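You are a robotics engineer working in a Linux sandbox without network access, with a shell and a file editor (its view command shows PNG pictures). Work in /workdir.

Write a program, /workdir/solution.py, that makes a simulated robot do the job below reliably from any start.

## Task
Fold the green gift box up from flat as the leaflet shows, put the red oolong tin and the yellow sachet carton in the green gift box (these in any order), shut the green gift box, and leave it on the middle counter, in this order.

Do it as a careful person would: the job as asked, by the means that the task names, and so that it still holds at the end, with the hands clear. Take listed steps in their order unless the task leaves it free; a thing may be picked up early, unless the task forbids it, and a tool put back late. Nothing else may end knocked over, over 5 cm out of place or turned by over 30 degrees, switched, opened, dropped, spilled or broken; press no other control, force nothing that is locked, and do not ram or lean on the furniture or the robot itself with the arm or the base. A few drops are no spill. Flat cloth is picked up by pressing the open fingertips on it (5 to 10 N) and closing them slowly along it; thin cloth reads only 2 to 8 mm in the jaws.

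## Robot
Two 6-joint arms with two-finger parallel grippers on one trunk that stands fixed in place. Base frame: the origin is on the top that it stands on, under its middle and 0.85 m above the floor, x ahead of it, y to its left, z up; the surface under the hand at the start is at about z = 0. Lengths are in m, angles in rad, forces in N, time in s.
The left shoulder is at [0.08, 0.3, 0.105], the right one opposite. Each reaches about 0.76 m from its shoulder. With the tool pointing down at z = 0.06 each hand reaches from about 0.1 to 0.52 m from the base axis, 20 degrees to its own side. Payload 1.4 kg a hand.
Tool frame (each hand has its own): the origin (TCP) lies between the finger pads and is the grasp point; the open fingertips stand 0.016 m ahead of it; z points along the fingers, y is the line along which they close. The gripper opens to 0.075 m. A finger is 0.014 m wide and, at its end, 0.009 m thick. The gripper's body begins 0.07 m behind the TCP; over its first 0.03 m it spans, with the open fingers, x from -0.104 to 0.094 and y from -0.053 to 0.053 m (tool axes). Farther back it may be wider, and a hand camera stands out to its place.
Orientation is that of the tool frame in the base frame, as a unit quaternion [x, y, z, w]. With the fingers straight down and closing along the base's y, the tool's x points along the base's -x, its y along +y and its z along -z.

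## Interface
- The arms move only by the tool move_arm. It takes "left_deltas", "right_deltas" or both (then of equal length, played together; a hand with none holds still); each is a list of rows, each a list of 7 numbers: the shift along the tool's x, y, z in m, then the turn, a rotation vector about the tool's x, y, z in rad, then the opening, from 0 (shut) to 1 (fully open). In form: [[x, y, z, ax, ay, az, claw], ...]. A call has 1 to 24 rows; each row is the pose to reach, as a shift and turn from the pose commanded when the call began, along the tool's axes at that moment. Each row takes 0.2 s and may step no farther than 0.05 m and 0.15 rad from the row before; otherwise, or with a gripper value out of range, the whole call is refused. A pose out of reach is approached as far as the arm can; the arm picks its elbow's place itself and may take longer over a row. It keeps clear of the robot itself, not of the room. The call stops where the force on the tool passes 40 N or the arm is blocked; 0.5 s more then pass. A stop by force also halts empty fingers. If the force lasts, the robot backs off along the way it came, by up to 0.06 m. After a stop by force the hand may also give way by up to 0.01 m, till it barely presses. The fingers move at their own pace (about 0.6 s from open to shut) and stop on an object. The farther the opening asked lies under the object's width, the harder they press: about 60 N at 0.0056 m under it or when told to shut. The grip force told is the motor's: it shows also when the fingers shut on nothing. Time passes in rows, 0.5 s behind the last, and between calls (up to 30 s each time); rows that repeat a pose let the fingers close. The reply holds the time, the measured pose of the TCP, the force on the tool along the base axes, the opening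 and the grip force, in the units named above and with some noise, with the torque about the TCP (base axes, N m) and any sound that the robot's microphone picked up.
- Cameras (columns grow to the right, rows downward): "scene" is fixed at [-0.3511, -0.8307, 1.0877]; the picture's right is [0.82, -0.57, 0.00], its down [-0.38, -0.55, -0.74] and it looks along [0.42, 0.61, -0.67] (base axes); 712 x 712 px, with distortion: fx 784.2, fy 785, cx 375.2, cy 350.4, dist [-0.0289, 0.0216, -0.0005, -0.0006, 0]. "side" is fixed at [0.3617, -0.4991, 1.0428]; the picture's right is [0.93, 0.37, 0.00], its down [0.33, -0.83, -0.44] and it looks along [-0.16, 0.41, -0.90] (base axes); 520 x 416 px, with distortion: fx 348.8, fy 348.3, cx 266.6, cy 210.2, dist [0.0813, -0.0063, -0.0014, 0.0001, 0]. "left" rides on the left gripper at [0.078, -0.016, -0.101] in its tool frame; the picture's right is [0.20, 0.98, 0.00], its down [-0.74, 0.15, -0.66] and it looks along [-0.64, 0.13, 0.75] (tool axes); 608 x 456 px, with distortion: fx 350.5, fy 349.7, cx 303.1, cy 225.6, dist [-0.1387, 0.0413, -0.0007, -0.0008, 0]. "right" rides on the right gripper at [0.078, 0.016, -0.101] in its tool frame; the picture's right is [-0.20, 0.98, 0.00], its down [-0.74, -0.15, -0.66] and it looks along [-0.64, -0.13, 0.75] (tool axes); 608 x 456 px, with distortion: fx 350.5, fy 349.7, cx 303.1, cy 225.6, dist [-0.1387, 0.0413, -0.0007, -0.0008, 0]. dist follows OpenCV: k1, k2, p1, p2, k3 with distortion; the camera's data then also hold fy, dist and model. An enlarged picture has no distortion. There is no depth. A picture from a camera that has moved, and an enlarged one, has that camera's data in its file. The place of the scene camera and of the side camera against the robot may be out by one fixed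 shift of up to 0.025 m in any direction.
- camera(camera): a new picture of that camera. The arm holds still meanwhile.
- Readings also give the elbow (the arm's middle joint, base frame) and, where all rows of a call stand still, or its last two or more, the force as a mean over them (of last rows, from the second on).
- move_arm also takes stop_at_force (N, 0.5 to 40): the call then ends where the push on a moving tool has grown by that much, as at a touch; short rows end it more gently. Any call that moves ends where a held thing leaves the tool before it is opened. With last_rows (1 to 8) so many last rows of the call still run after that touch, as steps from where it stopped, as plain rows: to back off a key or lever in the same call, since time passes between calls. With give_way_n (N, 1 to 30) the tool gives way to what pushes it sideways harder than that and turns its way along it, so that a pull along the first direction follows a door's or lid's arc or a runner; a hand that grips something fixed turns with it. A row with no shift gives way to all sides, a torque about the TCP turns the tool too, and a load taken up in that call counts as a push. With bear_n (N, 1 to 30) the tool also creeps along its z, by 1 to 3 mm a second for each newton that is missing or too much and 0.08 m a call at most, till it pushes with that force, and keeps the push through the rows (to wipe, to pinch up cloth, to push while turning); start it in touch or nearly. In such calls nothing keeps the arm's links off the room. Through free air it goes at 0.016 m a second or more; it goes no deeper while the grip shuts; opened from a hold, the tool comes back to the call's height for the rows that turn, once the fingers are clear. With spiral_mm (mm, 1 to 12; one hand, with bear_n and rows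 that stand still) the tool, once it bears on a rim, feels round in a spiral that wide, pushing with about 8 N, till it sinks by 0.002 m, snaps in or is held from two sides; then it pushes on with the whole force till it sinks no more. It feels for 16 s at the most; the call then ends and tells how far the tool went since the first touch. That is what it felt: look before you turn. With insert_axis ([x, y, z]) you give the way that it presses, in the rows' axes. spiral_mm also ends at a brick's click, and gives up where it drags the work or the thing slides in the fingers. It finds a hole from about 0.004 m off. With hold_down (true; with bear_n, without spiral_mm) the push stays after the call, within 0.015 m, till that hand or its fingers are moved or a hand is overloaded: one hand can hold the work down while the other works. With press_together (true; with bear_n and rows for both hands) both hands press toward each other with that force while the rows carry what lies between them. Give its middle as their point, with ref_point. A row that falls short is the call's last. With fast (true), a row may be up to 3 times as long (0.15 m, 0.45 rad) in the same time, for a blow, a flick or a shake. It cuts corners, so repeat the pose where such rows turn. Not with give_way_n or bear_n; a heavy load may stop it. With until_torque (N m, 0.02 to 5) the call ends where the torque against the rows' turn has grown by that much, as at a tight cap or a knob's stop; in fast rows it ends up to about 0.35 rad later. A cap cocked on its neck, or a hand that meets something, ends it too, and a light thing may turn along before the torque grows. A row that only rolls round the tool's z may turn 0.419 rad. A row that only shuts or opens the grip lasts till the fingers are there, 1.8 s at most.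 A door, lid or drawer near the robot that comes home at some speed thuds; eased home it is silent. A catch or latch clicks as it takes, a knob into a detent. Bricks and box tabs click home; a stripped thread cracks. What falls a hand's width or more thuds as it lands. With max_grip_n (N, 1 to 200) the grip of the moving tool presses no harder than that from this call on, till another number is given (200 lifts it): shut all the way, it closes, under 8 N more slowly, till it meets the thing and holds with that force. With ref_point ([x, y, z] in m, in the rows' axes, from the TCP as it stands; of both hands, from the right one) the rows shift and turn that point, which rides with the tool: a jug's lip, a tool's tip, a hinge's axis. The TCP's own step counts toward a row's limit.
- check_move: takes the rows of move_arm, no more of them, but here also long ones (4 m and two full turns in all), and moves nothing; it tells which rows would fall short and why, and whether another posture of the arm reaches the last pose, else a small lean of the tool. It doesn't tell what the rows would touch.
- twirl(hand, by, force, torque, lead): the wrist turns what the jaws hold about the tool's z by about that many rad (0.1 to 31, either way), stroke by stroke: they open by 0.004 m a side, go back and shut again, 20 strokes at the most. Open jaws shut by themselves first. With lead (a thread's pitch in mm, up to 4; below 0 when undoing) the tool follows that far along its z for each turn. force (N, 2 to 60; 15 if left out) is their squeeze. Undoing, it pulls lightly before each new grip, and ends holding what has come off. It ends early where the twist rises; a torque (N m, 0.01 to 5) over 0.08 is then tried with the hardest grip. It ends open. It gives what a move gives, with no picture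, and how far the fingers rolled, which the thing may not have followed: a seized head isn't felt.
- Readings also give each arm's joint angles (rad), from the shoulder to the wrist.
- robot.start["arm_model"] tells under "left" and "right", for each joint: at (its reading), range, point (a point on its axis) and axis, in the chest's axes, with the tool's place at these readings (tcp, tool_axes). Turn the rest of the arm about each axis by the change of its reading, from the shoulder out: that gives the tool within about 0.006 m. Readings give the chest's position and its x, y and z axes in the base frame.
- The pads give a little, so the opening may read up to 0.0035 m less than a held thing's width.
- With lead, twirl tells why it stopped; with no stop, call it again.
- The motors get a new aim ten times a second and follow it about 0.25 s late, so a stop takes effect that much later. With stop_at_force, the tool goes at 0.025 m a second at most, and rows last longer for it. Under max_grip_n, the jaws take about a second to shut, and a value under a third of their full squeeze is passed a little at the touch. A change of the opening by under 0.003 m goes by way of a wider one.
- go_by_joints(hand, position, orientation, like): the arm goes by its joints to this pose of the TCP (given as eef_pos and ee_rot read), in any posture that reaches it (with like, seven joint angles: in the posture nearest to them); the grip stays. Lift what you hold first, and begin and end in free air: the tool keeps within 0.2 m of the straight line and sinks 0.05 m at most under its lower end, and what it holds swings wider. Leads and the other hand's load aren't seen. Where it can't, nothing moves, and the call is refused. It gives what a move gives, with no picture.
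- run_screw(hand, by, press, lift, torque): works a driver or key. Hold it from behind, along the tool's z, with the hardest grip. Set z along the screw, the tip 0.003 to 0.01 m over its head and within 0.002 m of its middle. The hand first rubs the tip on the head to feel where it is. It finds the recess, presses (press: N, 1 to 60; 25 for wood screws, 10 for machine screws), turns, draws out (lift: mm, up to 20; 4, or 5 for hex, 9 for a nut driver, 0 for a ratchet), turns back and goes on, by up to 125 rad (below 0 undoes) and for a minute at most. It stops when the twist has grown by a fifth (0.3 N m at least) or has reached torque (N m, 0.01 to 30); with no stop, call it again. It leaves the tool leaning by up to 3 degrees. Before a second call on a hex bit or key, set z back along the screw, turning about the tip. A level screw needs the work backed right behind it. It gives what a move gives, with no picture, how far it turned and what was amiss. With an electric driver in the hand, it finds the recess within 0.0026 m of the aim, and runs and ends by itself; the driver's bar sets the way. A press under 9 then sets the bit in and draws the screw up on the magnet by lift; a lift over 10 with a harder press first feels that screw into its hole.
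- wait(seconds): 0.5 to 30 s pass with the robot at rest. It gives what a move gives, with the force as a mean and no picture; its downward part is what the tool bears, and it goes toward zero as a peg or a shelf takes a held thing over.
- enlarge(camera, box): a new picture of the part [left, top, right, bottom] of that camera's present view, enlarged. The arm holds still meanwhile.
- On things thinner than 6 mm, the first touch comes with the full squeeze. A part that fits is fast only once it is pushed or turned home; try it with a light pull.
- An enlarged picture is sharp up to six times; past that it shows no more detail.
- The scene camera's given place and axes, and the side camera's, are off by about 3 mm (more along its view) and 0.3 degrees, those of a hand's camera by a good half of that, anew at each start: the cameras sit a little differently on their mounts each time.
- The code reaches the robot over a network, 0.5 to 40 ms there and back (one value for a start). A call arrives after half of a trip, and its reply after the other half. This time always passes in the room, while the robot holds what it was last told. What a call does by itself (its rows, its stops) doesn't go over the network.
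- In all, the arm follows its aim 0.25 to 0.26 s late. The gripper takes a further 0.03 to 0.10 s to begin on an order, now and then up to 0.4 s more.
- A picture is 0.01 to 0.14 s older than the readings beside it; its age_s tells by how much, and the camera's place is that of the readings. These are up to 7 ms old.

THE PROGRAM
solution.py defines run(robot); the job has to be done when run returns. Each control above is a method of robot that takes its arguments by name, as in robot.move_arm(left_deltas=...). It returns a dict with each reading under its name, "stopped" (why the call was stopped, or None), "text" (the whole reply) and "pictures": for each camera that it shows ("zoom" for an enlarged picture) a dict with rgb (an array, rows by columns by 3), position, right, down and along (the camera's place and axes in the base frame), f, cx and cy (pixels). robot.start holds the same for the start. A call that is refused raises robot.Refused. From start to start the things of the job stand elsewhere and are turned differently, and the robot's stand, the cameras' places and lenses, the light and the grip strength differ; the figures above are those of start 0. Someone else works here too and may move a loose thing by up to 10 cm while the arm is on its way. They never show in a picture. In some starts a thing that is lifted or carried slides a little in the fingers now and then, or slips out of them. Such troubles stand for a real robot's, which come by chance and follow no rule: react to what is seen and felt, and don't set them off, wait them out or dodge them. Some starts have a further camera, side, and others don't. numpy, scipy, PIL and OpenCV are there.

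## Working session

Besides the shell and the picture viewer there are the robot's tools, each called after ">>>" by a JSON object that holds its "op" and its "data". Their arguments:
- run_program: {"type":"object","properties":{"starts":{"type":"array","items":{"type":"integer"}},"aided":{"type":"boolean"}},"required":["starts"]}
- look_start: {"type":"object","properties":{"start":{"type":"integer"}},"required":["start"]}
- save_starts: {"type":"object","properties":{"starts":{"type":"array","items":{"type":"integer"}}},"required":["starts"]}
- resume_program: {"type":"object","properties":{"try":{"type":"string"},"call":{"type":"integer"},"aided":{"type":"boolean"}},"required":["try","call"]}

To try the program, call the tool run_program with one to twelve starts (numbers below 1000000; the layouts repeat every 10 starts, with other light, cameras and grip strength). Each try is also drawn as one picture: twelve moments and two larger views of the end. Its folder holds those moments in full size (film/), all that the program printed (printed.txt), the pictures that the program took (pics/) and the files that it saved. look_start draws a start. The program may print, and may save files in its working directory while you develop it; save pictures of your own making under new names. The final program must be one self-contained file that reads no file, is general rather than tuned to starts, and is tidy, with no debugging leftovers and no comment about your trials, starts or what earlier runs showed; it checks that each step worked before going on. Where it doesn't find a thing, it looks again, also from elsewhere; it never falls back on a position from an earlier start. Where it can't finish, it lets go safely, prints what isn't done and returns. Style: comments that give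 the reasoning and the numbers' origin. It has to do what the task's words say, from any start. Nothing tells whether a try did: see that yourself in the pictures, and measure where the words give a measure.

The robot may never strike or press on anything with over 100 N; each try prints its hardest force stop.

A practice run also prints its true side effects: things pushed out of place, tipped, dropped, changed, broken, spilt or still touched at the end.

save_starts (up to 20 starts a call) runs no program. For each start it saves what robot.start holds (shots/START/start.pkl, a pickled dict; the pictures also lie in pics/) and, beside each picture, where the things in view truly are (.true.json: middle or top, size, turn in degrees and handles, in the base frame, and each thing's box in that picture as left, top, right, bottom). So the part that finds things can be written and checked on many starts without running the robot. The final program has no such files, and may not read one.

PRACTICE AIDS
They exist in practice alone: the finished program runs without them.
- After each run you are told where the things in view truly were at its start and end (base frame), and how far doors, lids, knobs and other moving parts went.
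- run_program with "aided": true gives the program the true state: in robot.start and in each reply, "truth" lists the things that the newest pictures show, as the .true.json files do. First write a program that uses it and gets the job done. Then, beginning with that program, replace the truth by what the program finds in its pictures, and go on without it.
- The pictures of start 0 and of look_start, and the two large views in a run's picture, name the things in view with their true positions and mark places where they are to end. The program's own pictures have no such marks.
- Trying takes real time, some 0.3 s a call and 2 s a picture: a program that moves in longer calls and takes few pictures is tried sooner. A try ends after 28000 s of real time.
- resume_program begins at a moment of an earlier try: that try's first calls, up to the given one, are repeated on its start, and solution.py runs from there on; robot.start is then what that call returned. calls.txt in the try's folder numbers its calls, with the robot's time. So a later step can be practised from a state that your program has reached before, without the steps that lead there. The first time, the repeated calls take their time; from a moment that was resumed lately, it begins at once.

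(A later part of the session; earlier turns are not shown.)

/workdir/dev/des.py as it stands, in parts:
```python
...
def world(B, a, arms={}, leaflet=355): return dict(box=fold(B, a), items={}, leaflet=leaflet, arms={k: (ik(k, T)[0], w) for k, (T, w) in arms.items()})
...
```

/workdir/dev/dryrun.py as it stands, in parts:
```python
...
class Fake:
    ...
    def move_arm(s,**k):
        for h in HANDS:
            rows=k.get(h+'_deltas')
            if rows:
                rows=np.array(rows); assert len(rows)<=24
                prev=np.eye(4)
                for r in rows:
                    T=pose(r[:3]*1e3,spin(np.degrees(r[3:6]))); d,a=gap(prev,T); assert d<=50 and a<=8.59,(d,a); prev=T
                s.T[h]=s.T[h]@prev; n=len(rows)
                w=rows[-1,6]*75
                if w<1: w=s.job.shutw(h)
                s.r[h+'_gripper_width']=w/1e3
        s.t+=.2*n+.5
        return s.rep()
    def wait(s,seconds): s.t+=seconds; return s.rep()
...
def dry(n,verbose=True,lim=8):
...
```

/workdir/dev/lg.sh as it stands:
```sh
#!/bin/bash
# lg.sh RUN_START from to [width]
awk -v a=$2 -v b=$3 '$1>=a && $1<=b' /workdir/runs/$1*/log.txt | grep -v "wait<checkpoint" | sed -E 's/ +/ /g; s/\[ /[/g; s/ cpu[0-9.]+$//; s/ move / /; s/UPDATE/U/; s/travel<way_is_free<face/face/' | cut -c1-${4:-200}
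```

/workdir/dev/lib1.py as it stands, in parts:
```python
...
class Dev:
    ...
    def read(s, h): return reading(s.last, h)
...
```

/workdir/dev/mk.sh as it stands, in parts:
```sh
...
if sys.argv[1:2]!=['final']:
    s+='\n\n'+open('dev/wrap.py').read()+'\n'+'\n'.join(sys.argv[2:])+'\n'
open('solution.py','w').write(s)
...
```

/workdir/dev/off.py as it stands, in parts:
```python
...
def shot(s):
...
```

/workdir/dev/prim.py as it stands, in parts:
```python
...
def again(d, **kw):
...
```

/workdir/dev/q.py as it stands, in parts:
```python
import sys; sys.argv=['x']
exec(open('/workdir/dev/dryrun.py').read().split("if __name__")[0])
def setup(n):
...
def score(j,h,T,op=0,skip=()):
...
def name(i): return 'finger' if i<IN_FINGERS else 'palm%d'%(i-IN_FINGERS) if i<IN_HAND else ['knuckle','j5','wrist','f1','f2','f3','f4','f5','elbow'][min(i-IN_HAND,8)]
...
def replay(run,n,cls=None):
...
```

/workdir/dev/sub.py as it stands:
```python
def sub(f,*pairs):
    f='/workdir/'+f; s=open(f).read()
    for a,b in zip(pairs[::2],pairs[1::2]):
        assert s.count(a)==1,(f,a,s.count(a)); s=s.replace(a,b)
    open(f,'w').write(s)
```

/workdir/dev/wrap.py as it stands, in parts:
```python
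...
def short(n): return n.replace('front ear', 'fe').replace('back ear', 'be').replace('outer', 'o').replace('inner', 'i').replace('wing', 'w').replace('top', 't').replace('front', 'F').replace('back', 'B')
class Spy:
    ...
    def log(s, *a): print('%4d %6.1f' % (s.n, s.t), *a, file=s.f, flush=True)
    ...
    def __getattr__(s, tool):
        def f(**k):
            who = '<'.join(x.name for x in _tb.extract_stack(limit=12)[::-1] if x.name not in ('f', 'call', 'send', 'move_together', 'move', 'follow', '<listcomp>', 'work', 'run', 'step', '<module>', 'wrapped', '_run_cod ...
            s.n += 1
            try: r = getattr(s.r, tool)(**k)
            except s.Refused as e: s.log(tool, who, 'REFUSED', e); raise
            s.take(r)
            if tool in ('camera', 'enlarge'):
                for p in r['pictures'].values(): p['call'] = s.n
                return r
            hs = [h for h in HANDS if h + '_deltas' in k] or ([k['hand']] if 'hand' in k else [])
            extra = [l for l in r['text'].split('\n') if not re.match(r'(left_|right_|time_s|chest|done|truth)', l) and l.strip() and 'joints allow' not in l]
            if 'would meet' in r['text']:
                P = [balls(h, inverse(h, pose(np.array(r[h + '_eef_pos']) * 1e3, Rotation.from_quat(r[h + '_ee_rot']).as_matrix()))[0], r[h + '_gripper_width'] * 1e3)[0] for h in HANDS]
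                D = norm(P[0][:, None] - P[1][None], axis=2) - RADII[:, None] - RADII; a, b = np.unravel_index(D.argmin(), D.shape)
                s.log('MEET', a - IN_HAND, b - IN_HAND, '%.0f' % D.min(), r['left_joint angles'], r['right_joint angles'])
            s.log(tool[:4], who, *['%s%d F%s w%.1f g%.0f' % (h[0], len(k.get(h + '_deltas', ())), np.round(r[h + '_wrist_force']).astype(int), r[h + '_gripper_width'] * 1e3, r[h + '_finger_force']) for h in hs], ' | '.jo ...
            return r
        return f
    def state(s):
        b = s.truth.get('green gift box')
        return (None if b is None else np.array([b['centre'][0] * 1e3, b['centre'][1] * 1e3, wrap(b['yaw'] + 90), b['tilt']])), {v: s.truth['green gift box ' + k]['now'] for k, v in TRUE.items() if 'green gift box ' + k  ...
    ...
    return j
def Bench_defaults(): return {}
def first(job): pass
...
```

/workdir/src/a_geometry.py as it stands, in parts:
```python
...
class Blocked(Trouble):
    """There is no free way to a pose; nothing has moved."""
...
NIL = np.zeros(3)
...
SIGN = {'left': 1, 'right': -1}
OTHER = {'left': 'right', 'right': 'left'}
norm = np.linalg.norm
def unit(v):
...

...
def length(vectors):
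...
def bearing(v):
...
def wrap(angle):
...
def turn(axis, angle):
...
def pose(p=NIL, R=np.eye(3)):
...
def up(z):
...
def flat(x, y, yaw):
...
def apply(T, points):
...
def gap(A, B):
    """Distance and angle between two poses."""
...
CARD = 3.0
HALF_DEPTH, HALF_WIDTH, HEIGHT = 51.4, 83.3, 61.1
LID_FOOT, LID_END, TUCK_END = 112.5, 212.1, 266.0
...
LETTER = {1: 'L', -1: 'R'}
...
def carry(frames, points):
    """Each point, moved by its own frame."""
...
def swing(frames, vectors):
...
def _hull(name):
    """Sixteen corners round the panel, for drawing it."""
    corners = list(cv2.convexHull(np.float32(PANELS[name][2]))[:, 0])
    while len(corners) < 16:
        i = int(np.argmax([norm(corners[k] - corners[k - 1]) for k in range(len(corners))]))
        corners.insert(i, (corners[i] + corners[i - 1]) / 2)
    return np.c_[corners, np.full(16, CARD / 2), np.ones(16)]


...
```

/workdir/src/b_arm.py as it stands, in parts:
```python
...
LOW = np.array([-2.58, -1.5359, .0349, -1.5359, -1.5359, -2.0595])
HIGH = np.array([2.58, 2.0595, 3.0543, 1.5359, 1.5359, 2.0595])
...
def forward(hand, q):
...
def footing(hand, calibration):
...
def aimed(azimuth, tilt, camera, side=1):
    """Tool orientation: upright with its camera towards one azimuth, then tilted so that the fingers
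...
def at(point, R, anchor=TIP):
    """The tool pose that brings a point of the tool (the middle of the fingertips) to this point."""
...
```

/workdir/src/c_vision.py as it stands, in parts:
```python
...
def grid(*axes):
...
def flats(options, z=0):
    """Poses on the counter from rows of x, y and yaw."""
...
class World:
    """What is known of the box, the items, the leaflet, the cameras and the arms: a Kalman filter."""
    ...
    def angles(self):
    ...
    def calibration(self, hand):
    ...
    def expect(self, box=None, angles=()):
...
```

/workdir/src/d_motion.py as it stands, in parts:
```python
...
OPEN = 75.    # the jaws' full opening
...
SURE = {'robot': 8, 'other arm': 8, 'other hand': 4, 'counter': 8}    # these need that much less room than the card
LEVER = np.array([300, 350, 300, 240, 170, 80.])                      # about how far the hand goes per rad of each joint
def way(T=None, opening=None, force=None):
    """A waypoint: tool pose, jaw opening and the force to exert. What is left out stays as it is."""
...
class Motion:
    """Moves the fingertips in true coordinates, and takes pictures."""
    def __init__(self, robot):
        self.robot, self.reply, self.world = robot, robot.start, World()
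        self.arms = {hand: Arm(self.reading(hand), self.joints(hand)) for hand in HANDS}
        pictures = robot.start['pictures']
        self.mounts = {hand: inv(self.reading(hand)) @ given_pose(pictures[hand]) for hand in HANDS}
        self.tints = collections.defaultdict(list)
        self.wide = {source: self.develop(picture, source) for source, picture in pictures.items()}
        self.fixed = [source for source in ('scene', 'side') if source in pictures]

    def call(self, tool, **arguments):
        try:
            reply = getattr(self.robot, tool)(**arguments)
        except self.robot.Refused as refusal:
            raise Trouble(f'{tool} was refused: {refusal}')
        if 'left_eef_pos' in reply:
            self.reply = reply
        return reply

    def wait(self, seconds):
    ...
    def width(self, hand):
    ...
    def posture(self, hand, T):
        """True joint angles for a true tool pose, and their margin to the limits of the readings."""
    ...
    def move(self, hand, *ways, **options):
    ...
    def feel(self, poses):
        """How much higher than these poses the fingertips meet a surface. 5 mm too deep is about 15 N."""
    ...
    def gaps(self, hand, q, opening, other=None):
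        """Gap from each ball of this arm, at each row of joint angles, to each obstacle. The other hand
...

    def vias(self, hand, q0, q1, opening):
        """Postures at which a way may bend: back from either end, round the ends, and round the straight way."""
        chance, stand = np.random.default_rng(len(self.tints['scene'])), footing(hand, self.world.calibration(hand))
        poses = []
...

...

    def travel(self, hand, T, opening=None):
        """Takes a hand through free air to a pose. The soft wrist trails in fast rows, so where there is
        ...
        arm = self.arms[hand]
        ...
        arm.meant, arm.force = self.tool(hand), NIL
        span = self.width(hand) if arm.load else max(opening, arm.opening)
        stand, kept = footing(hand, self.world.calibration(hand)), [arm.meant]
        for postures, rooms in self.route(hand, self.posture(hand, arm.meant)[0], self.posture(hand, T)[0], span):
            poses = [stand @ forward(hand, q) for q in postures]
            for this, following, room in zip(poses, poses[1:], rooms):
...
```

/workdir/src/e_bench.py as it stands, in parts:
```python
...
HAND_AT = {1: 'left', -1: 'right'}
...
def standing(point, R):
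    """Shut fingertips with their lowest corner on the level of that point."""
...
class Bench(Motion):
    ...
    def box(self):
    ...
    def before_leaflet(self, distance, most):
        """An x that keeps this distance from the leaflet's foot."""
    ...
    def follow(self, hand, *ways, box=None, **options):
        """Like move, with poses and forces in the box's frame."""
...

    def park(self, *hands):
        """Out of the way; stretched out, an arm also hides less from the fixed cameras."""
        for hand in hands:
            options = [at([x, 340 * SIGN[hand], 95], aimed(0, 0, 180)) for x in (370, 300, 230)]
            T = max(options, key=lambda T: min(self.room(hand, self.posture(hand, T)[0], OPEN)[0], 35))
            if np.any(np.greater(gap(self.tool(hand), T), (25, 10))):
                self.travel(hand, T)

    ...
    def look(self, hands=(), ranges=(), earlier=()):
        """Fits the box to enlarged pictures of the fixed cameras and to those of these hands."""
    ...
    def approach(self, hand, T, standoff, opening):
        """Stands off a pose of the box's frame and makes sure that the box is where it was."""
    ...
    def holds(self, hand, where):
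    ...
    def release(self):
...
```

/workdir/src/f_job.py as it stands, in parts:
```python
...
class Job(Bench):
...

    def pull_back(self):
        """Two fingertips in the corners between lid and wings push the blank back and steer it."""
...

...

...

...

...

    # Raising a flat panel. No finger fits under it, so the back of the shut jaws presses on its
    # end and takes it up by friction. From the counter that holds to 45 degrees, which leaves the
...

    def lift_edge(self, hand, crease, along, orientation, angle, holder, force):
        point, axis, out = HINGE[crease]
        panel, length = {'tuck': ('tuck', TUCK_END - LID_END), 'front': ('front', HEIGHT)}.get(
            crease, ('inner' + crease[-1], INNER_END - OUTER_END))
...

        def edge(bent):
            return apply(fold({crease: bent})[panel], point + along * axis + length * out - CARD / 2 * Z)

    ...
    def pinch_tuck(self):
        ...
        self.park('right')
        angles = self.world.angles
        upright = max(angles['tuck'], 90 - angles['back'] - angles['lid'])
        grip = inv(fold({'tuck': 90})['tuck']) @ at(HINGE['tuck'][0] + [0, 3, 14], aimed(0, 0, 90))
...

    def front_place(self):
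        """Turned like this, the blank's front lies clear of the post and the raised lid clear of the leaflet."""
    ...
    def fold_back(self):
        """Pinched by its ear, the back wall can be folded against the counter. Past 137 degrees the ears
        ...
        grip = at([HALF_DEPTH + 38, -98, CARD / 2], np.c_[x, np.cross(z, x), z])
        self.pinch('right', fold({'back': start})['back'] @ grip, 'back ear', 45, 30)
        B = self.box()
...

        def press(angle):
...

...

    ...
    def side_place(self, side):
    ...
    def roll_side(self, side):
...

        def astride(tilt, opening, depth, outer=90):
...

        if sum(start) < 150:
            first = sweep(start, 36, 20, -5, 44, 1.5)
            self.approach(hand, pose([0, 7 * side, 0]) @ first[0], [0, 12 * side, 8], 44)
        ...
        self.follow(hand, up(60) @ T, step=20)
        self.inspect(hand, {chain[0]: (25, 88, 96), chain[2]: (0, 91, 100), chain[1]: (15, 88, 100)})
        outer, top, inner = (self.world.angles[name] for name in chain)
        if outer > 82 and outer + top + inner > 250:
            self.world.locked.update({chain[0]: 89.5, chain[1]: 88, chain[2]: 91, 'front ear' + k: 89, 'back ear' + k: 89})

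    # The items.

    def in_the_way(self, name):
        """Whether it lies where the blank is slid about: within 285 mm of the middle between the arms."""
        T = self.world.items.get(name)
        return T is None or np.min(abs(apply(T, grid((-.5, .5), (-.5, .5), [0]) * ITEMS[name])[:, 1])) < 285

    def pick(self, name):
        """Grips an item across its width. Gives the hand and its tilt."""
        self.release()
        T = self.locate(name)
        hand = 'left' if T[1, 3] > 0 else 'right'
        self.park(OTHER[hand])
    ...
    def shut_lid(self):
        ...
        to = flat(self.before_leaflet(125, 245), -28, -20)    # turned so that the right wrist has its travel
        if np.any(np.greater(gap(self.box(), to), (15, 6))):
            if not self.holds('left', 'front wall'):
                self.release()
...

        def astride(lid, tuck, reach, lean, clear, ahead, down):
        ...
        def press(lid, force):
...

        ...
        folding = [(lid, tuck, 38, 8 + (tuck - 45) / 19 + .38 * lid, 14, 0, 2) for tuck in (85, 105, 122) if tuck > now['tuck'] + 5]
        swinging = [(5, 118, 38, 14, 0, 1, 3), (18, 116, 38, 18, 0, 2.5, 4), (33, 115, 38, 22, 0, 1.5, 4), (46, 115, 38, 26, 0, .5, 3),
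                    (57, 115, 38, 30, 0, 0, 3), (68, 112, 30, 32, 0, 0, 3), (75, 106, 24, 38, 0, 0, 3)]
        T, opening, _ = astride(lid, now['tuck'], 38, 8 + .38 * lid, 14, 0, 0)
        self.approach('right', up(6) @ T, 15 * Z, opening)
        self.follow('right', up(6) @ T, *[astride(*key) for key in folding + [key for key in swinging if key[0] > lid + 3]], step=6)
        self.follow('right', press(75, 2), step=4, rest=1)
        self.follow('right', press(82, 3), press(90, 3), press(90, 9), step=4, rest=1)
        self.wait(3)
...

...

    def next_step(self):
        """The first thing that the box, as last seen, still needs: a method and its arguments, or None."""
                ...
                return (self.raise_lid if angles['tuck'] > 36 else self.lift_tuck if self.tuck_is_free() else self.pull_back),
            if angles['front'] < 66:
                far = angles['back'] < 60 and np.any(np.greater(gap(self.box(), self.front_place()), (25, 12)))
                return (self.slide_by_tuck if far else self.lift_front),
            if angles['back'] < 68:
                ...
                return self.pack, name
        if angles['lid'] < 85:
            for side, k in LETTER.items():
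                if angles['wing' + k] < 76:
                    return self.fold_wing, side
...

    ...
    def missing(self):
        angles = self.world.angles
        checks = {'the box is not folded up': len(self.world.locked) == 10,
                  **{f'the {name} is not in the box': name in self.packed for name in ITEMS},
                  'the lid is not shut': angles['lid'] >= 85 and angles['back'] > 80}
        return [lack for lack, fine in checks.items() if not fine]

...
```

```bash
cd /workdir; python3 - <<'E'
import sys; sys.path.insert(0,'/workdir/dev')
from sub import sub
s=open('src/d_motion.py').read()
a=s.index("    def vias(self, hand, q0, q1, opening):"); b=s.index("    def travel(self, hand, T, opening=None):")
s=s[:a]+'''    def survey(self, hand, starts, ends, opening, stride):
        """For legs that are straight in joint space: their costs, and postures along them with the room there."""
        lengths = norm((ends - starts) * LEVER, axis=1)
        counts = (lengths / stride).astype(int) + 1
        q = np.vstack([a + np.outer(np.arange(n) + .5, b - a) / n for a, b, n in zip(starts, ends, counts)])
        toll, room = np.hstack([self.toll(hand, part, opening) for part in np.array_split(q, len(q) // 800 + 1)])
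        cuts = np.cumsum(counts)[:-1]
        return 10 + lengths * np.add.reduceat(toll, np.r_[0, cuts]) / counts, np.split(q, cuts), np.split(room, cuts)

    def vias(self, hand, corners, opening, chance, spread):
        """Postures with room at which a way may bend: back from its ends, and scattered round it."""
        stand, poses = footing(hand, self.world.calibration(hand)), []
        for q in corners[[0, -1]]:
            T = stand @ forward(hand, q)
            poses += [T @ up(-chance.uniform(20, 90)), up(chance.uniform(20, 70)) @ T]
        marks = np.r_[0, np.cumsum(norm(np.diff(corners, axis=0) * LEVER, axis=1))]
        line = np.array([np.interp(np.linspace(0, marks[-1], 12), marks, column) for column in corners.T]).T
        groups = [[self.posture(hand, T)[0]] for T in poses]
        for q in np.repeat(line, [3] + [2] * 10 + [3], 0):    # of each group, the nearest with room is taken
            T, reach = stand @ forward(hand, q), spread * chance.uniform(.3, 1)
            groups.append([self.posture(hand, pose(reach * chance.normal(size=3)) @ T)[0] for _ in range(3)]
                          + list(q + chance.normal(size=(9, 6)) * reach / LEVER))
        q = np.clip(np.vstack(groups), LOW + .1, HIGH - .1)
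        tolls = np.split(self.toll(hand, q, opening)[0], np.cumsum([len(group) for group in groups])[:-1])
        q = np.split(q, np.cumsum([len(group) for group in groups])[:-1])
        return [group[np.argmin(toll)] for group, toll in zip(q, tolls) if toll.min() < 60]

    def route(self, hand, q0, q1, opening):
        """A way with room, as legs of postures and the room at them. It begins straight, and is bent at
        scattered postures for as long as that is needed: all legs between them are surveyed roughly, and
        those of the cheapest chain closely."""
        chance, corners = np.random.default_rng(len(self.tints['scene'])), np.array([q0, q1])
        ends = self.toll(hand, corners, opening)[1]
        for spread, enough in ((70, 19), (40, 15), (110, 12), (30, 10), (150, 8), (50, 6), (90, 4), (25, 0), (0, -5)):
            _, postures, rooms = self.survey(hand, corners[:-1], corners[1:], opening, 7)
            gone = 7 * np.arange(sum(map(len, rooms)))    # near its ends a way cannot have much more room than these
            needed = np.minimum(min(enough, 0) - 1 + np.minimum(ends[0] + gone / 6, ends[1] + gone[::-1] / 6), enough)
            if np.all(np.concatenate(rooms) >= needed) and ends[1] > -5:
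                return [(np.r_[q, [end]], room) for q, end, room in zip(postures, corners[1:], rooms)]
            if not spread or ends[1] <= -5:
                raise Blocked(f'there is no free way for the {hand} hand')
            nodes = np.array([q0, q1, *corners[1:-1], *self.vias(hand, corners, opening, chance, spread)])
            a, b = np.triu_indices(len(nodes), 1)
            costs, close = np.zeros((len(nodes),) * 2), np.zeros((len(nodes),) * 2, bool)
            costs[a, b] = self.survey(hand, nodes[a], nodes[b], opening, 50)[0]
            while True:
                before, chain = dijkstra(costs, False, 1, return_predecessors=True)[1], [0]
                while chain[-1] != 1:
                    chain.append(before[chain[-1]])
                a, b = np.sort([chain[:-1], chain[1:]], 0)
                if close[a, b].all():
                    break
                costs[a, b], close[a, b] = self.survey(hand, nodes[a], nodes[b], opening, 9)[0], True
            corners = nodes[chain]

'''+s[b:]
open('src/d_motion.py','w').write(s)
sub('src/f_job.py',"panel, length = {'tuck'","panel, reach = {'tuck'","along * axis + length * out","along * axis + reach * out")
sub('src/d_motion.py',"        stand, kept = footing(hand, self.world.calibration(hand)), [arm.meant]","        stand, kept = footing(hand, self.world.calibration(hand)), [arm.meant]")
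E
cat > /tmp/r1.py <<'E'
exec(open('/workdir/dev/q.py').read())
for run in ['084_start1','084_start3','084_start0']:
    n=[int(l.split()[0]) for l in open('/workdir/runs/%s/log.txt'%run) if '====== fold_back' in l][0]
    j=replay(run,n); print(run,n); j.fold_back()
E
OMP_NUM_THREADS=1 python3 /tmp/r1.py
```

```text
084_start1 245
 route l 1 legs len 315/315 cpu0.0 min 53 front earL at 0/46 [52, 55, 62, 64, 62, 59, 57, 56, 55, 55]
 route r 4 legs len 671/300 cpu1.0 min 9 floor at 0/101 [9, 26, 28, 49, 28, 27, 20, 20, 28, 17]
 route l 1 legs len 221/221 cpu0.0 min 23 lid at 33/33 [55, 55, 56, 55, 55, 49, 42, 36, 29, 23]
 route r 1 legs len 760/760 cpu0.0 min -11 robot at 0/110 [-11, 24, 30, 28, 29, 51, 49, 50, 54, 84]
 route l 4 legs len 495/319 cpu0.5 min 13 wingL at 0/78 [12, 22, 34, 34, 47, 34, 25, 27, 25, 25]
084_start3 219
 route l 1 legs len 294/294 cpu0.0 min 50 front earL at 0/44 [49, 53, 60, 64, 60, 58, 55, 53, 53, 53]
 route r 4 legs len 508/297 cpu0.9 min 10 floor at 0/79 [9, 37, 43, 34, 22, 17, 25, 26, 19, 17]
 route l 1 legs len 220/220 cpu0.0 min 23 lid at 33/33 [53, 54, 56, 55, 55, 49, 42, 36, 29, 23]
 route r 1 legs len 764/764 cpu0.0 min -9 robot at 0/111 [-8, 28, 26, 25, 29, 50, 51, 51, 69, 77]
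 route l 3 legs len 478/321 cpu0.4 min 12 wingL at 0/73 [12, 48, 54, 49, 47, 44, 28, 28, 28, 25]
084_start0 180
 route l 1 legs len 323/323 cpu0.0 min 50 front earL at 1/48 [50, 53, 59, 61, 60, 58, 56, 56, 55, 56]
 route r 6 legs len 783/303 cpu0.5 min 10 floor at 0/122 [10, 22, 22, 25, 32, 45, 40, 23, 20, 17]
 route l 1 legs len 221/221 cpu0.0 min 23 lid at 33/33 [56, 56, 56, 55, 55, 48, 41, 36, 29, 23]
 route r 1 legs len 759/759 cpu0.0 min -8 robot at 0/110 [-8, 27, 29, 27, 29, 52, 73, 80, 87, 86]
 route l 4 legs len 453/319 cpu0.4 min 13 wingL at 0/71 [13, 34, 25, 23, 36, 36, 29, 25, 28, 25]
```

```bash
cd /workdir; grep -h -i "click\|heard\|thud" runs/084_*/log.txt | cut -c1-220; grep -h "meet\|MEET" runs/084_*/log.txt | cut -c1-230 | head; dev/lg.sh 084_start0 591 612 170; dev/lg.sh 084_start9 675 686 170
```

```text
 360  654.3 move roll_side l7 F[-1 -1 -2] w15.6 g0 heard: click
 490  849.0 move roll_side r7 F[1 2 7] w9.7 g6 heard: click
 529  913.5 move roll_side r7 F[0 1 3] w9.5 g5 heard: click
 623 1050.4 move fold_wing l20 F[ 3 -2  1] w33.9 g0 heard: click
 282  530.1 MEET 14 -62 214 [-0.131, 0.056, 0.0, 1.813, 1.302, 1.576, -0.171] [1.339, -0.305, 0.0, 2.981, -0.719, 1.707, 1.148]
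 282  530.1 move pinch<fold_back r5 F[-2 -5  2] w29.8 g0 right hand out of reach, approached as far as the arm can: row 5 (row 5: the arm would meet the robot's body; short by 0.007 m and 0.0 rad) | stops so far: 1
 282  530.1 TROUBLE right hand out of reach, approached as far as the arm can: row 5 (row 5: the arm would meet the robot's body; short by 0.007 m and 0.0 rad) fold_back:1628>pinch:1392>follow:1210>move:1013>move_together:1032>sen
 592 996.2 U[scsile] fit 0.80 n245 box [239.8 -26.8 -1.7] err [2.8 9.2 0.3] F 89 B 87 lid 6(1) tuck 34(41) feL 89 beL 89 wL 98(94) oL 91 tL 88(82) iL 91(97) feR 89 beR 89
 593 997.8 ====== fold_wing -1 cpu 99
 594 1000.0 withdraw<release<fold_wing r8 F[-2 0 -4] w28.3 g0 
 595 1005.9 travel<park<fold_wing r24 F[-2 0 -4] w28.3 g0 
 596 1011.4 travel<park<fold_wing r24 F[-6 0 -5] w28.3 g0 
 597 1015.1 travel<park<fold_wing r16 F[-1 0 2] w28.3 g0 
 598 1020.8 travel<approach<pinch<hold_front<fold_wing l24 F[3 -1 2] w27.6 g0 
 599 1023.4 travel<approach<pinch<hold_front<fold_wing l10 F[-2 4 -2] w27.6 g0 
 602 1023.4 U[scsile] fit 0.87 n431 box [236.8 -40. 5.2] err [2.8 9. 0.2] F 89 B 90 tuck 40 feL 89 beL 89 wL 94 oL 91 tL 88(83) iL 91(96) feR 89 beR 89 oR 90 tR 88(84) iR
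 603 1025.0 approach<pinch<hold_front<fold_wing l3 F[-1 4 -1] w27.6 g0 
 604 1026.3 pinch<hold_front<fold_wing l4 F[2 0 3] w27.6 g0 
 605 1027.9 shut_on_card<pinch<hold_front<fold_wing l5 F[-2 4 0] w2.4 g60 
 606 1030.0 hold_front<fold_wing l8 F[2 -6 8] w2.4 g60 
 608 1030.0 U[scsi] fit 0.90 n411 box [238.9 20.6 -0.1] err [2.9 9.6 -0.1] F 88 B 90 tuck 40 feL 89 beL 89 wL 95 oL 91 tL 88(83) iL 91(96) feR 89 beR 89 oR 90 tR 88(84) i
 609 1035.9 travel<approach<fold_wing r24 F[4 -2 1] w0.1 g42 
 612 1035.9 U[scsiri] fit 0.93 n390 box [238.1 20.4 -0.3] err [2.1 8.4 -0.3] F 88 B 90 tuck 40 feL 89 beL 89 wL 94 oL 91 tL 88(83) iL 91(96) feR 89 beR 89 oR 89 tR 88(83)
 675 1141.7 U[scsiri] fit 0.89 n477 box [243.2 -21.4 -19. ] err [5.2 -1.4 -0. ] F 89 B 89 tuck 40 feL 89 beL 89 wL 98 oL 91 tL 88(81) iL 91(98) feR 89 beR 89 wR 97 oR 90 
 676 1142.9 approach<shut_lid r1 F[1 2 3] w39.9 g0 
 677 1148.9 shut_lid r24 F[0 1 5] w41.8 g3 
 678 1152.5 shut_lid r13 F[1 -1 3] w31.3 g0 
 679 1154.2 shut_lid r6 F[-1 -5 -2] w70.6 g0 
 680 1156.4 shut_lid r8 F[-1 0 6] w70.7 g1 
 681 1159.9 wait wait<shut_lid 
 682 1162.7 shut_lid r11 F[0 0 -4] w70.6 g0 
 683 1164.4 face<inspect<shut_lid r5 F[1 3 2] w70.6 g0 
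 686 1164.4 U[scsiri] fit 0.90 n368 box [248.4 -23.4 -19.1] err [5.4 -1.4 -0.1] F 89 B 93 lid 87(91) tuck 89 feL 89 beL 89 wL 90(98!) oL 90 tL 88(81) iL 91(98) feR 89 beR
```

```bash
cd /workdir; python3 - <<'E'
import sys; sys.path.insert(0,'/workdir/dev')
from sub import sub
s=open('src/f_job.py').read()
a=s.index("    def pull_back(self):"); b=s.index("    # Raising a flat panel.")
s=s[:a]+'''    def plan_pull(self):
        """The corner between lid and wing (a point of the blank), the straight stroke of a fingertip in it that
        best frees the tuck, and where the blank then lies."""
        strokes, start, plans = grid(range(-100, 21, 6), range(-240, 241, 8), [0]), self.world.state[[0, 1, 5]], []
        ends = np.array([[TUCK_END, 45, 0], [TUCK_END, -45, 0]])
        limit = max(apply(self.box(), ends)[:, 0].max(), self.before_leaflet(20, 420)) + 2
        for side in LETTER:
            # Sliding friction acts at u = 55 with a radius of gyration of 135 mm (from the blank's outline).
            corner = np.array([213, 81.5 * side, 0])
            lever, places, lack = np.cross(Z, corner - 55 * X), np.tile(start, (len(strokes), 1)), 0
            for _ in range(12):
                frames = flats(places)
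                step = swing(np.swapaxes(frames, 1, 2), strokes / 12)
                turning = step @ lever / (135 ** 2 + lever @ lever)
                push = step - np.outer(turning, lever)
                places = places + np.c_[swing(frames, push - np.outer(turning, 55 * Y))[:, :2], np.degrees(turning)]
                tips = carry(flats(places)[:, None], ends)
                # The corner takes pushes from straight back to straight across; the leaflet must not be touched.
                lack += np.maximum(push[:, 0], 0) + np.maximum(side * push[:, 1], 0) + np.maximum(tips[..., 0].max(1) - limit, 0)
            miss = (2 * np.maximum(tips[..., 0].max(1) - self.before_leaflet(42, 380), 0)
                    + np.maximum(abs(tips[..., 1].mean(1) - 98) - 12, 0) + 3 * np.maximum(abs(wrap(places[:, 2])) - 14, 0))
            costs = 20 * lack + miss + .1 * length(strokes) + 99 * (length(strokes) < 10)
            plans.append((costs.min(), side, corner, strokes[np.argmin(costs)], places[np.argmin(costs)]))
        return min(plans)[2:]

    def pull_back(self):
        """A fingertip on the counter, hooked into a corner of the blank, slides and turns it. The hand leans the
        way that it goes: a tip pushed ahead of the hand would jam on the counter."""
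        self.release()
        corner, stroke, _ = self.plan_pull()
        beside, B = corner + [6, 6 * np.sign(corner[1]), 0], self.box()
        options = [(hand, aimed(bearing(-stroke) + off, tilt, camera))
                   for hand in HANDS for off, tilt, camera in grid((0, -40, 40), (12, 22), range(0, 360, 30))]

        def ease(option):
            poses = [standing(apply(B, beside) + shift, option[1]) for shift in (NIL, stroke)]
            if option[1][:, 0] @ unit(stroke) < -.45 or min(self.posture(option[0], T)[1] for T in poses) < .05:
                return -99    # the finger's slanting edge would ride up on the card
            return min(self.ease(option[0], T, 0, self.parking(OTHER[option[0]])) for T in poses)

        hand, R = max(options, key=ease)
        self.park(OTHER[hand])
        self.approach(hand, standing(beside, B[:3, :3].T @ R), 18 * Z, 0)
        B, (again, new_stroke, place) = self.box(), self.plan_pull()
        stroke = new_stroke if again[1] == corner[1] else stroke
        level = up(self.feel({hand: standing(apply(B, beside), R)})[hand])
        first, last = (level @ standing(apply(B, corner) + shift, R) for shift in (NIL, stroke))
        self.move(hand, way(level @ standing(apply(B, beside), R), force=-2 * Z), way(first, force=unit(stroke) - 2 * Z), last, rest=2)
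        off = pose(flat(*place)[:3, :3] @ (beside - corner)) @ last
        self.move(hand, way(up(2) @ off, force=NIL), up(40) @ off, step=10)
        self.world.expect(flat(*place))
        self.look([hand])

'''+s[b:]
open('src/f_job.py','w').write(s)
sub('src/e_bench.py','''    def park(self, *hands):
        """Out of the way; stretched out, an arm also hides less from the fixed cameras."""
        for hand in hands:
            options = [at([x, 340 * SIGN[hand], 95], aimed(0, 0, 180)) for x in (370, 300, 230)]
            T = max(options, key=lambda T: min(self.room(hand, self.posture(hand, T)[0], OPEN)[0], 35))
''','''    def parking(self, hand):
        """Out of the way; stretched out, an arm also hides less from the fixed cameras."""
        options = [at([x, 340 * SIGN[hand], 95], aimed(0, 0, 180)) for x in (370, 300, 230)]
        return options[np.argmax(np.minimum(self.room(hand, [self.posture(hand, T)[0] for T in options], OPEN), 35))]

    def park(self, *hands):
        for hand in hands:
            T = self.parking(hand)
''')
sub('src/f_job.py',"""            return min(self.ease(option[0], T, 0, self.parking(OTHER[option[0]])) for T in poses)
""","""            return min(self.ease(option[0], T, 0, parked[OTHER[option[0]]]) for T in poses)
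""","""        beside, B = corner + [6, 6 * np.sign(corner[1]), 0], self.box()
""","""        beside, B = corner + [6, 6 * np.sign(corner[1]), 0], self.box()
        parked = {hand: self.parking(hand) for hand in HANDS}
""",
"'back ear', 45, 30)","'back ear', 55, 30)",
"""            if angles['front'] < 66:
                far = angles['back'] < 60 and np.any(np.greater(gap(self.box(), self.front_place()), (25, 12)))
""","""            if angles['front'] < 66 and angles['back'] < 60:
                far = np.any(np.greater(gap(self.box(), self.front_place()), (25, 12)))
""",
"""        swinging = [(5, 118, 38, 14, 0, 1, 3), (18, 116, 38, 18, 0, 2.5, 4), (33, 115, 38, 22, 0, 1.5, 4), (46, 115, 38, 26, 0, .5, 3),
                    (57, 115, 38, 30, 0, 0, 3), (68, 112, 30, 32, 0, 0, 3), (75, 106, 24, 38, 0, 0, 3)]
""","""        # The tuck's end clears the front wall, at a lid angle of 57, only if it is folded past 107. By then a push
        # would slide the box, so the jaws pinch the ridge by 6 mm instead.
        swinging = [(5, 118, 38, 14, 0, 1, 3), (18, 116, 38, 18, -1, 2.5, 4), (33, 115, 38, 22, -3, 1.5, 4),
                    (46, 115, 38, 26, -6, .5, 3), (57, 115, 38, 30, -6, 0, 3)]
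        entering = [(66, 113, 32, 32, -3, 0, 3), (75, 106, 24, 38, 0, 0, 3)]
""","""        self.follow('right', press(75, 2), step=4, rest=1)
""","""        self.follow('right', *[astride(*key) for key in entering], step=6)
        self.follow('right', press(75, 2), step=4, rest=1)
""",
"""        if np.any(np.greater(gap(self.box(), to), (15, 6))):
            if not self.holds('left', 'front wall'):""","""        if np.any(np.greater(gap(self.box(), to), (15, 6))) and self.world.angles['lid'] < 20:
            if not self.holds('left', 'front wall'):""",
"""        if angles['lid'] < 85:
            for side, k in LETTER.items():
                if angles['wing' + k] < 76:""","""        if not self.is_shut():
            for side, k in LETTER.items():
                if angles['wing' + k] < 76 and angles['lid'] < 20:""",
"""    def next_step(self):""","""    def is_shut(self):
        return self.world.angles['back'] + self.world.angles['lid'] > 173

    def next_step(self):""",
"""        angles = self.world.angles
        checks = {""","""        checks = {""",
"'the lid is not shut': angles['lid'] >= 85 and angles['back'] > 80}","'the lid is not shut': self.is_shut()}",
"""        if sum(start) < 150:
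""","""        clicks = self.clicks
        if sum(start) < 150:
""",
"""'front ear' + k: 89, 'back ear' + k: 89})
""","""'front ear' + k: 89, 'back ear' + k: 89})
            for _ in range(2):
                if self.clicks == clicks:
                    self.seat_tab(side)

    def seat_tab(self, side):
        \"\"\"A tab that has not clicked stands on the rim of its slot: press on the wall's top, and rock it.\"\"\"
        hand = HAND_AT[side]
        T = standing([-4, 79 * side, HEIGHT + CARD], aimed(0, 25, 180))
        self.approach(hand, T, 14 * Z, 0)
        self.follow(hand, T, way(force=-20 * Z), *[way(force=push * Y - 20 * Z) for push in (3, -3, 3, -3, 0)], step=4, rest=1)
        self.follow(hand, way(T, force=NIL), up(30) @ T)
        self.look([hand])
""",
"{chain[0]: 89.5, chain[1]: 88, chain[2]: 91,","{chain[0]: 90, chain[1]: 83, chain[2]: 96,",
"{chain[0]: (25, 88, 96), chain[2]: (0, 91, 100), chain[1]: (15, 88, 100)}","{chain[0]: (25, 89, 96), chain[2]: (0, 96, 105), chain[1]: (15, 83, 95)}")
sub('src/d_motion.py',"""            self.reply = reply
""","""            self.reply = reply
        self.clicks += 'heard: click' in reply['text']
""","self.robot, self.reply, self.world = robot, robot.start, World()","self.robot, self.reply, self.world, self.clicks = robot, robot.start, World(), 0")
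sub('dev/dryrun.py',"s.t+=.2*n+.5\n","s.t+=.2*n+.5\n")
sub('dev/wrap.py',"' | '.join(extra)[:230])\n","' | '.join(extra)[:230], s.delta())\n",
"    def state(s):","""    def delta(s):
        b, a = s.state()
        if b is None: return ''
        b0, a0 = s.__dict__.setdefault('seen', (b.copy(), dict(a))); out = []
        if norm(b[:2] - b0[:2]) > 3 or abs(b[2] - b0[2]) > 2 or abs(b[3] - b0[3]) > 1.5: out.append('box%d,%d,%d' % tuple(b[:3]) + ('^%d' % b[3] if b[3] else '')); b0[:] = b
        for n in a:
            if abs(a[n] - a0.get(n, 0)) > 2.5: out.append('%s%.0f' % (short(n), a[n])); a0[n] = a[n]
        return '{' + ' '.join(out) + '}' if out else ''
    def state(s):""",
"def Bench_defaults(): return {}","def Bench_defaults(): return {'clicks': 0}")
E
grep -n "heard" runs/084_start9/*.txt | head -3 | cut -c1-200;  for i in 0 1 2 3 4 5 6 7 8 9; do echo $i; done | OMP_NUM_THREADS=1 xargs -P2 -I{} sh -c 'python3 dev/dryrun.py {} > /tmp/dry{}.txt 2>&1'; grep -h "pull_back\|TROUBLE\|total\|Error" /tmp/dry?.txt | cut -c1-220
```

```text
runs/084_start9/log.txt:426: 529  913.5 move roll_side r7 F[0 1 3] w9.5 g5 heard: click
runs/084_start9/log.txt:494: 623 1050.4 move fold_wing l20 F[ 3 -2  1] w33.9 g0 heard: click
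0 lift_tuck | 0s 0c 0p cpu0.0 [97, 134, -6]   TROUBLE there is no free way for the left hand lift_tuck:129>lift_edge:102>holder:122>travel:321>route:298
0 total 78 s 28 calls 0 pics
1 pull_back | 16s 7c 6p cpu1.7 [88, 148, -12]  
1 lift_tuck | 2s 1c 0p cpu0.1 [88, 148, -12]   TROUBLE there is no free way for the right hand lift_tuck:129>lift_edge:102>holder:123>pin:221>approach:144>travel:321>route:298
1 total 90 s 37 calls 6 pics
2 pull_back | 8s 5c 6p cpu1.4 [92, 91, 0]  
2 lift_tuck | 1s 1c 0p cpu0.1 [92, 91, 0]   TROUBLE there is no free way for the right hand lift_tuck:129>lift_edge:102>holder:123>pin:221>approach:144>travel:321>route:298
2 total 100 s 38 calls 6 pics
3 pull_back | 12s 6c 6p cpu1.8 [86, 60, 7]  
3 lift_tuck | 1s 1c 0p cpu0.1 [86, 60, 7]   TROUBLE there is no free way for the right hand lift_tuck:129>lift_edge:102>holder:123>pin:221>approach:144>travel:321>route:298
3 total 75 s 32 calls 6 pics
4 lift_tuck | 0s 0c 0p cpu0.0 [108, 108, -2]   TROUBLE there is no free way for the left hand lift_tuck:129>lift_edge:102>holder:122>travel:321>route:298
4 total 76 s 28 calls 0 pics
5 pull_back | 12s 5c 6p cpu1.7 [93, 61, 6]  
5 lift_tuck | 2s 1c 0p cpu0.1 [93, 61, 6]   TROUBLE there is no free way for the right hand lift_tuck:129>lift_edge:102>holder:123>pin:221>approach:144>travel:321>route:298
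5 total 90 s 36 calls 6 pics
6 pull_back | 8s 5c 6p cpu0.7 [91, 97, 2]  
6 lift_tuck | 7s 2c 0p cpu0.4 [91, 97, 2]   TROUBLE there is no free way for the right hand lift_tuck:129>lift_edge:102>holder:123>pin:221>approach:144>travel:321>route:298
6 total 97 s 37 calls 6 pics
7 pull_back | 9s 5c 6p cpu0.8 [92, 120, -3]  
7 lift_tuck | 8s 2c 0p cpu0.5 [92, 120, -3]   TROUBLE there is no free way for the right hand lift_tuck:129>lift_edge:102>holder:123>pin:221>approach:144>travel:321>route:298
7 total 86 s 33 calls 6 pics
8 pull_back | 10s 5c 6p cpu1.2 [43, 121, -4]  
8 lift_tuck | 8s 2c 0p cpu0.5 [43, 121, -4]   TROUBLE there is no free way for the right hand lift_tuck:129>lift_edge:102>holder:123>pin:221>approach:144>travel:321>route:298
8 total 82 s 31 calls 6 pics
9 pull_back | 15s 6c 6p cpu1.6 [95, 105, -4]  
9 lift_tuck | 2s 1c 0p cpu0.1 [95, 105, -4]   TROUBLE there is no free way for the right hand lift_tuck:129>lift_edge:102>holder:123>pin:221>approach:144>travel:321>route:298
9 total 113 s 46 calls 6 pics
```

```bash
cd /workdir; cat > /tmp/r3.py <<'E'
exec(open('/workdir/dev/q.py').read())
r0=Motion.route
def route(s,hand,q0,q1,opening):
    g=s.gaps(hand,[q0,q1],opening)
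    if any(v[1].min()+SURE.get(k,0)<4 for k,v in g.items()): print('   goal',hand,*['%s/%s %.0f'%(k,name(v[1].argmin()),v[1].min()) for k,v in g.items() if v[1].min()+SURE.get(k,0)<4])
    try: return r0(s,hand,q0,q1,opening)
    except Blocked:
        print('   BLOCKED',hand,s.toll(hand,[q0,q1],opening)[1]); return [(np.linspace(q0,q1,30),np.ones(30)*20)]
Motion.route=route
for n in os.environ['N'].split(): dry(int(n),False,lim=int(os.environ.get('LIM',-99)))
E
(N="0 2" OMP_NUM_THREADS=1 python3 /tmp/r3.py > /tmp/a.txt &  N="8 6" OMP_NUM_THREADS=1 python3 /tmp/r3.py >/tmp/b.txt; wait); cat /tmp/a.txt /tmp/b.txt | cut -c1-200
```

```text
   goal left leaflet/finger -8
   BLOCKED left [58.2 -8.2]
   goal right back/finger 4 lid/finger -5
   BLOCKED right [84.3 -5. ]
   goal left wingL/finger -4
   goal left tuck/palm0 -7
   BLOCKED left [50.9 -7.2]
   goal left tuck/palm0 -7
   BLOCKED left [-9.  -7.2]
   goal right wingR/finger -4
   goal right tuck/palm3 -7
   BLOCKED right [51.5 -7.2]
   goal right tuck/palm3 -7
   BLOCKED right [-9.  -7.2]
0 total 789 s 326 calls 202 pics
   goal right back/finger 4 lid/finger -5
   BLOCKED right [84.4 -5. ]
   goal left wingL/finger -4
   goal left tuck/palm0 -7
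   BLOCKED left [51.5 -7.2]
   goal left tuck/palm0 -7
   BLOCKED left [-9.  -7.2]
   goal right wingR/finger -4
   goal right tuck/palm3 -7
   BLOCKED right [51.2 -7.2]
   goal right tuck/palm3 -7
   BLOCKED right [-9.  -7.2]
2 total 806 s 335 calls 208 pics
   goal right back/finger 4 lid/finger -5
   BLOCKED right [84.2 -5. ]
8 fold_back | 61s 19c 11p cpu4.4 [220, 50, 0] Jr:j3=2 
   goal left wingL/finger -4
   goal left tuck/palm0 -7
   BLOCKED left [55.2 -7.2]
   goal left tuck/palm0 -7
   BLOCKED left [-9.  -7.2]
   goal right wingR/finger -4
   goal right tuck/palm3 -7
   BLOCKED right [55.  -7.2]
   goal right tuck/palm3 -7
   BLOCKED right [-9.  -7.2]
8 total 812 s 332 calls 208 pics
   goal right leaflet/finger -5
   goal right back/finger 4 lid/finger -5
   BLOCKED right [84.4 -5. ]
   goal left wingL/finger -4
   goal left tuck/palm0 -7
   BLOCKED left [51.  -7.2]
   goal left tuck/palm0 -7
   BLOCKED left [-9.  -7.2]
   goal right wingR/finger -4
   goal right tuck/palm3 -7
   BLOCKED right [51.7 -7.2]
   goal right tuck/palm3 -7
   BLOCKED right [-9.  -7.2]
6 total 802 s 333 calls 208 pics
```

```bash
cd /workdir; python3 - <<'E'
import sys; sys.path.insert(0,'/workdir/dev')
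from sub import sub
sub('src/d_motion.py',"""        span = self.width(hand) if arm.load else max(opening, arm.opening)
        stand, kept = footing(hand, self.world.calibration(hand)), [arm.meant]
        for postures, rooms in self.route(hand, self.posture(hand, arm.meant)[0], self.posture(hand, T)[0], span):
""","""        stand, q = footing(hand, self.world.calibration(hand)), self.posture(hand, arm.meant)[0]
        kept = [arm.meant] * (1 + int((arm.opening - opening) // 25 if opening < arm.opening else 0))    # time for the jaws
        for postures, rooms in self.route(hand, q, self.posture(hand, T)[0], self.width(hand) if arm.load else opening):
""")
sub('src/d_motion.py',"kept = [arm.meant] * (1 + int((arm.opening - opening) // 25 if opening < arm.opening else 0))    # time for the jaws","kept = [arm.meant] * int(1 + max(arm.opening - opening, 0) // 25)    # rows for the jaws to narrow")
E
sed -i "s/print('   goal',hand,/print('   goal',[f.name for f in __import__('traceback').extract_stack()[-6:-2]],hand,/" /tmp/r3.py
(N="0" OMP_NUM_THREADS=1 python3 /tmp/r3.py > /tmp/a.txt &  N="6" OMP_NUM_THREADS=1 python3 /tmp/r3.py >/tmp/b.txt; wait); cat /tmp/a.txt /tmp/b.txt | cut -c1-200
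```

```text
   goal ['<module>', 'dry', 'raise_side', 'approach'] left wingL/finger -4
   goal ['dry', 'roll_side', 'seat_tab', 'approach'] left tuck/palm0 -7
   BLOCKED left [50.9 -7.2]
   goal ['dry', 'roll_side', 'seat_tab', 'approach'] left tuck/palm0 -7
   BLOCKED left [-9.  -7.2]
   goal ['<module>', 'dry', 'raise_side', 'approach'] right wingR/finger -4
   goal ['dry', 'roll_side', 'seat_tab', 'approach'] right tuck/palm3 -7
   BLOCKED right [51.5 -7.2]
   goal ['dry', 'roll_side', 'seat_tab', 'approach'] right tuck/palm3 -7
   BLOCKED right [-9.  -7.2]
0 total 792 s 325 calls 202 pics
   goal ['<module>', 'dry', 'set_aside', 'pick'] right leaflet/finger -5
   goal ['<module>', 'dry', 'raise_side', 'approach'] left wingL/finger -4
   goal ['dry', 'roll_side', 'seat_tab', 'approach'] left tuck/palm0 -7
   BLOCKED left [51.  -7.2]
   goal ['dry', 'roll_side', 'seat_tab', 'approach'] left tuck/palm0 -7
   BLOCKED left [-9.  -7.2]
   goal ['<module>', 'dry', 'raise_side', 'approach'] right wingR/finger -4
   goal ['dry', 'roll_side', 'seat_tab', 'approach'] right tuck/palm3 -7
   BLOCKED right [51.7 -7.2]
   goal ['dry', 'roll_side', 'seat_tab', 'approach'] right tuck/palm3 -7
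   BLOCKED right [-9.  -7.2]
6 total 806 s 333 calls 208 pics
```

```bash
cd /workdir; cat > /tmp/r4.py <<'E'
exec(open('/workdir/dev/q.py').read())
for n in range(10):
    j=setup(n); r,th=shot(n); W=j.world
    T=W.items['carton']; j.park('left')
    o=[(round(j.ease('right',at([*T[:2,3],7],aimed(c+180,t,c)),OPEN)),round(j.ease('right',up(55)@at([*T[:2,3],7],aimed(c+180,t,c)),OPEN))) for t in (12,0,24) for c in bearing(T[:3,0])+np.array([0,180])]
    print(n,T[:2,3],round(bearing(T[:3,0])),np.round(W.leaflet),o, 'tin',W.items['tin'][:2,3],round(bearing(W.items['tin'][:3,0])))
j=setup(0); j.world.expect(flat(242,-35,0),{'front':88,'back':87,'tuck':48,'outerL':90,'topL':83,'innerL':96,'front earL':89,'back earL':89}); j.park('right')
for tilt,f in ((0,33),(15,33),(25,30),(25,20),(35,15)):
    for side,h in ((1,'left'),(-1,'right')):
        j.world.expect(j.side_place(side)); j.park(OTHER[h])
        T=j.box()@standing([-4,79*side,64],turn(X,-side*tilt)@aimed(0,f,180)); print(tilt,f,score(j,h,T),score(j,h,up(14)@T))
print([v for k,v in th.items() if 'leaflet' in k])
E
OMP_NUM_THREADS=1 python3 /tmp/r4.py | sed 's/np.float64//g;s/np.float32//g' | cut -c1-250
```

```text
0 [279. -76.] -88 [404. -26. 394.] [(15, 15), (-21, -21), (15, 15), (-13, -13), (15, 15), (-31, -31)] tin [303. 415.] 27
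1 [ 318. -242.] 147 [404. -70. 350.] [(15, 15), (-23, -23), (15, 15), (-12, -12), (15, 15), (-33, -33)] tin [187. 395.] -172
2 [ 218. -121.] -13 [ 402. -110.  310.] [(0, 0), (15, 15), (13, 13), (15, 15), (-14, -14), (15, 15)] tin [262. 338.] 163
3 [ 315. -208.] -25 [402. -91. 329.] [(-24, -24), (15, 15), (-14, -14), (15, 15), (-34, -34), (15, 15)] tin [328. 323.] -174
4 [248. -98.] -125 [406. -82. 338.] [(15, 15), (-75, -75), (15, 15), (-73, -73), (15, 15), (-77, -77)] tin [233. 341.] 123
5 [ 250. -222.] -67 [ 406. -118.  302.] [(15, 15), (15, 15), (15, 15), (15, 15), (15, 15), (15, 15)] tin [270. 369.] 16
6 [387. -88.] 106 [404. -70. 350.] [(-27, -5), (-28, -6), (-28, -5), (-28, -5), (-27, -4), (-29, -6)] tin [328. 458.] 105
7 [ 194. -140.] -164 [404. -70. 350.] [(15, 15), (-39, -39), (15, 15), (-28, -28), (5, 15), (-49, -49)] tin [297. 433.] -178
8 [ 242. -176.] 88 [354. -91. 329.] [(-11, -10), (15, 15), (3, 3), (15, 15), (-24, -24), (15, 15)] tin [260. 398.] 19
9 [ 372. -156.] 23 [408. -93. 327.] [(-84, -84), (-1, 15), (-84, -84), (-28, -6), (-85, -85), (15, 15)] tin [289. 321.] 114
0 33 ((-12.57781982421875), 'tuck', (39.157594160332565)) ((-4.947827339172363), 'tuck', (35.92439394947459))
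0 33 ((-12.57781982421875), 'tuck', (39.15732283079926)) ((-4.947827339172363), 'tuck', (35.9266528027179))
15 33 ((4.793796539306641), 'tuck', (45.68004332064485)) ((13.131135940551758), 'tuck', (48.43610026551564))
15 33 ((4.578296661376953), 'tuck', (45.69208200308724)) ((12.561561584472656), 'tuck', (48.44800996822642))
25 30 ((22.396377563476562), 'tuck', (38.42540974872765)) ((25.463897705078125), 'tuck', (41.20684793083814))
25 30 ((22.396377563476562), 'tuck', (38.43776691671173)) ((25.249977111816406), 'tuck', (41.21925671110424))
25 20 ((14.031360626220703), 'tuck', (43.938818582625224)) ((15.721128463745117), 'tuck', (46.68934279856926))
25 20 ((14.031360626220703), 'tuck', (43.94907807061219)) ((15.721128463745117), 'tuck', (46.70004299177899))
35 15 ((22.71161651611328), 'wingL', (38.53227151192541)) ((31.399921417236328), 'wingL', (41.1910141556565))
35 15 ((22.71161651611328), 'wingR', (38.53897503024869)) ((31.399921417236328), 'wingR', (41.198711965974226))
[{'name': 'gift box leaflet', 'centre': [0.504, 0.117, 0.133], 'size': [0.42, 0.193, 0.265], 'yaw': -90.0, 'tilt': 0, 'foot_top_z': [0.0, 0.265], 'box': [228, 94, 354, 220]}]
```

```bash
cd /workdir; N="2" LIM=6 OMP_NUM_THREADS=1 python3 /tmp/r3.py | grep -v "goal\|BLOCK" | sed 's/|.*\]//' | cut -c1-230
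```

```text
2 bear  Wl:leaflet=4 
2 set_aside carton  Wr:carton=-5 
2 lift_front  Wl:other_arm=5 
2 fold_back  Tr:robot=-10 Wr:lid=-4 Wr:robot=-16 Wr:tuck=-15 Wr:wingR=-8 
2 fold_ear 1 back  Wl:innerL=-0 
2 raise_side 1  Tl:box=-4 Wl:wingL=-5 
2 roll_side 1  Tl:box=-8 Wl:innerL=-11 Wl:other_arm=4 Wl:tuck=-15 
2 break_top -1  Tl:box=-11 
2 fold_ear -1 back  Tl:box=3 Wr:innerR=-0 
2 raise_side -1  Tr:box=-4 Wr:wingR=-5 
2 roll_side -1  Tr:box=-8 Wr:innerR=-11 Wr:tuck=-15 
2 pack carton  Tr:box=-2 Wr:carton=-5 
2 pack tin  Wl:tin=-5 
2 fold_wing 1  Wl:wingL=-4 
2 fold_wing -1  Wr:wingR=-4 
2 shut_lid  Wl:tuck=-12 Wl:wingL=-7 Wr:tuck=-1 
2 total 809 s 335 calls 208 pics
```

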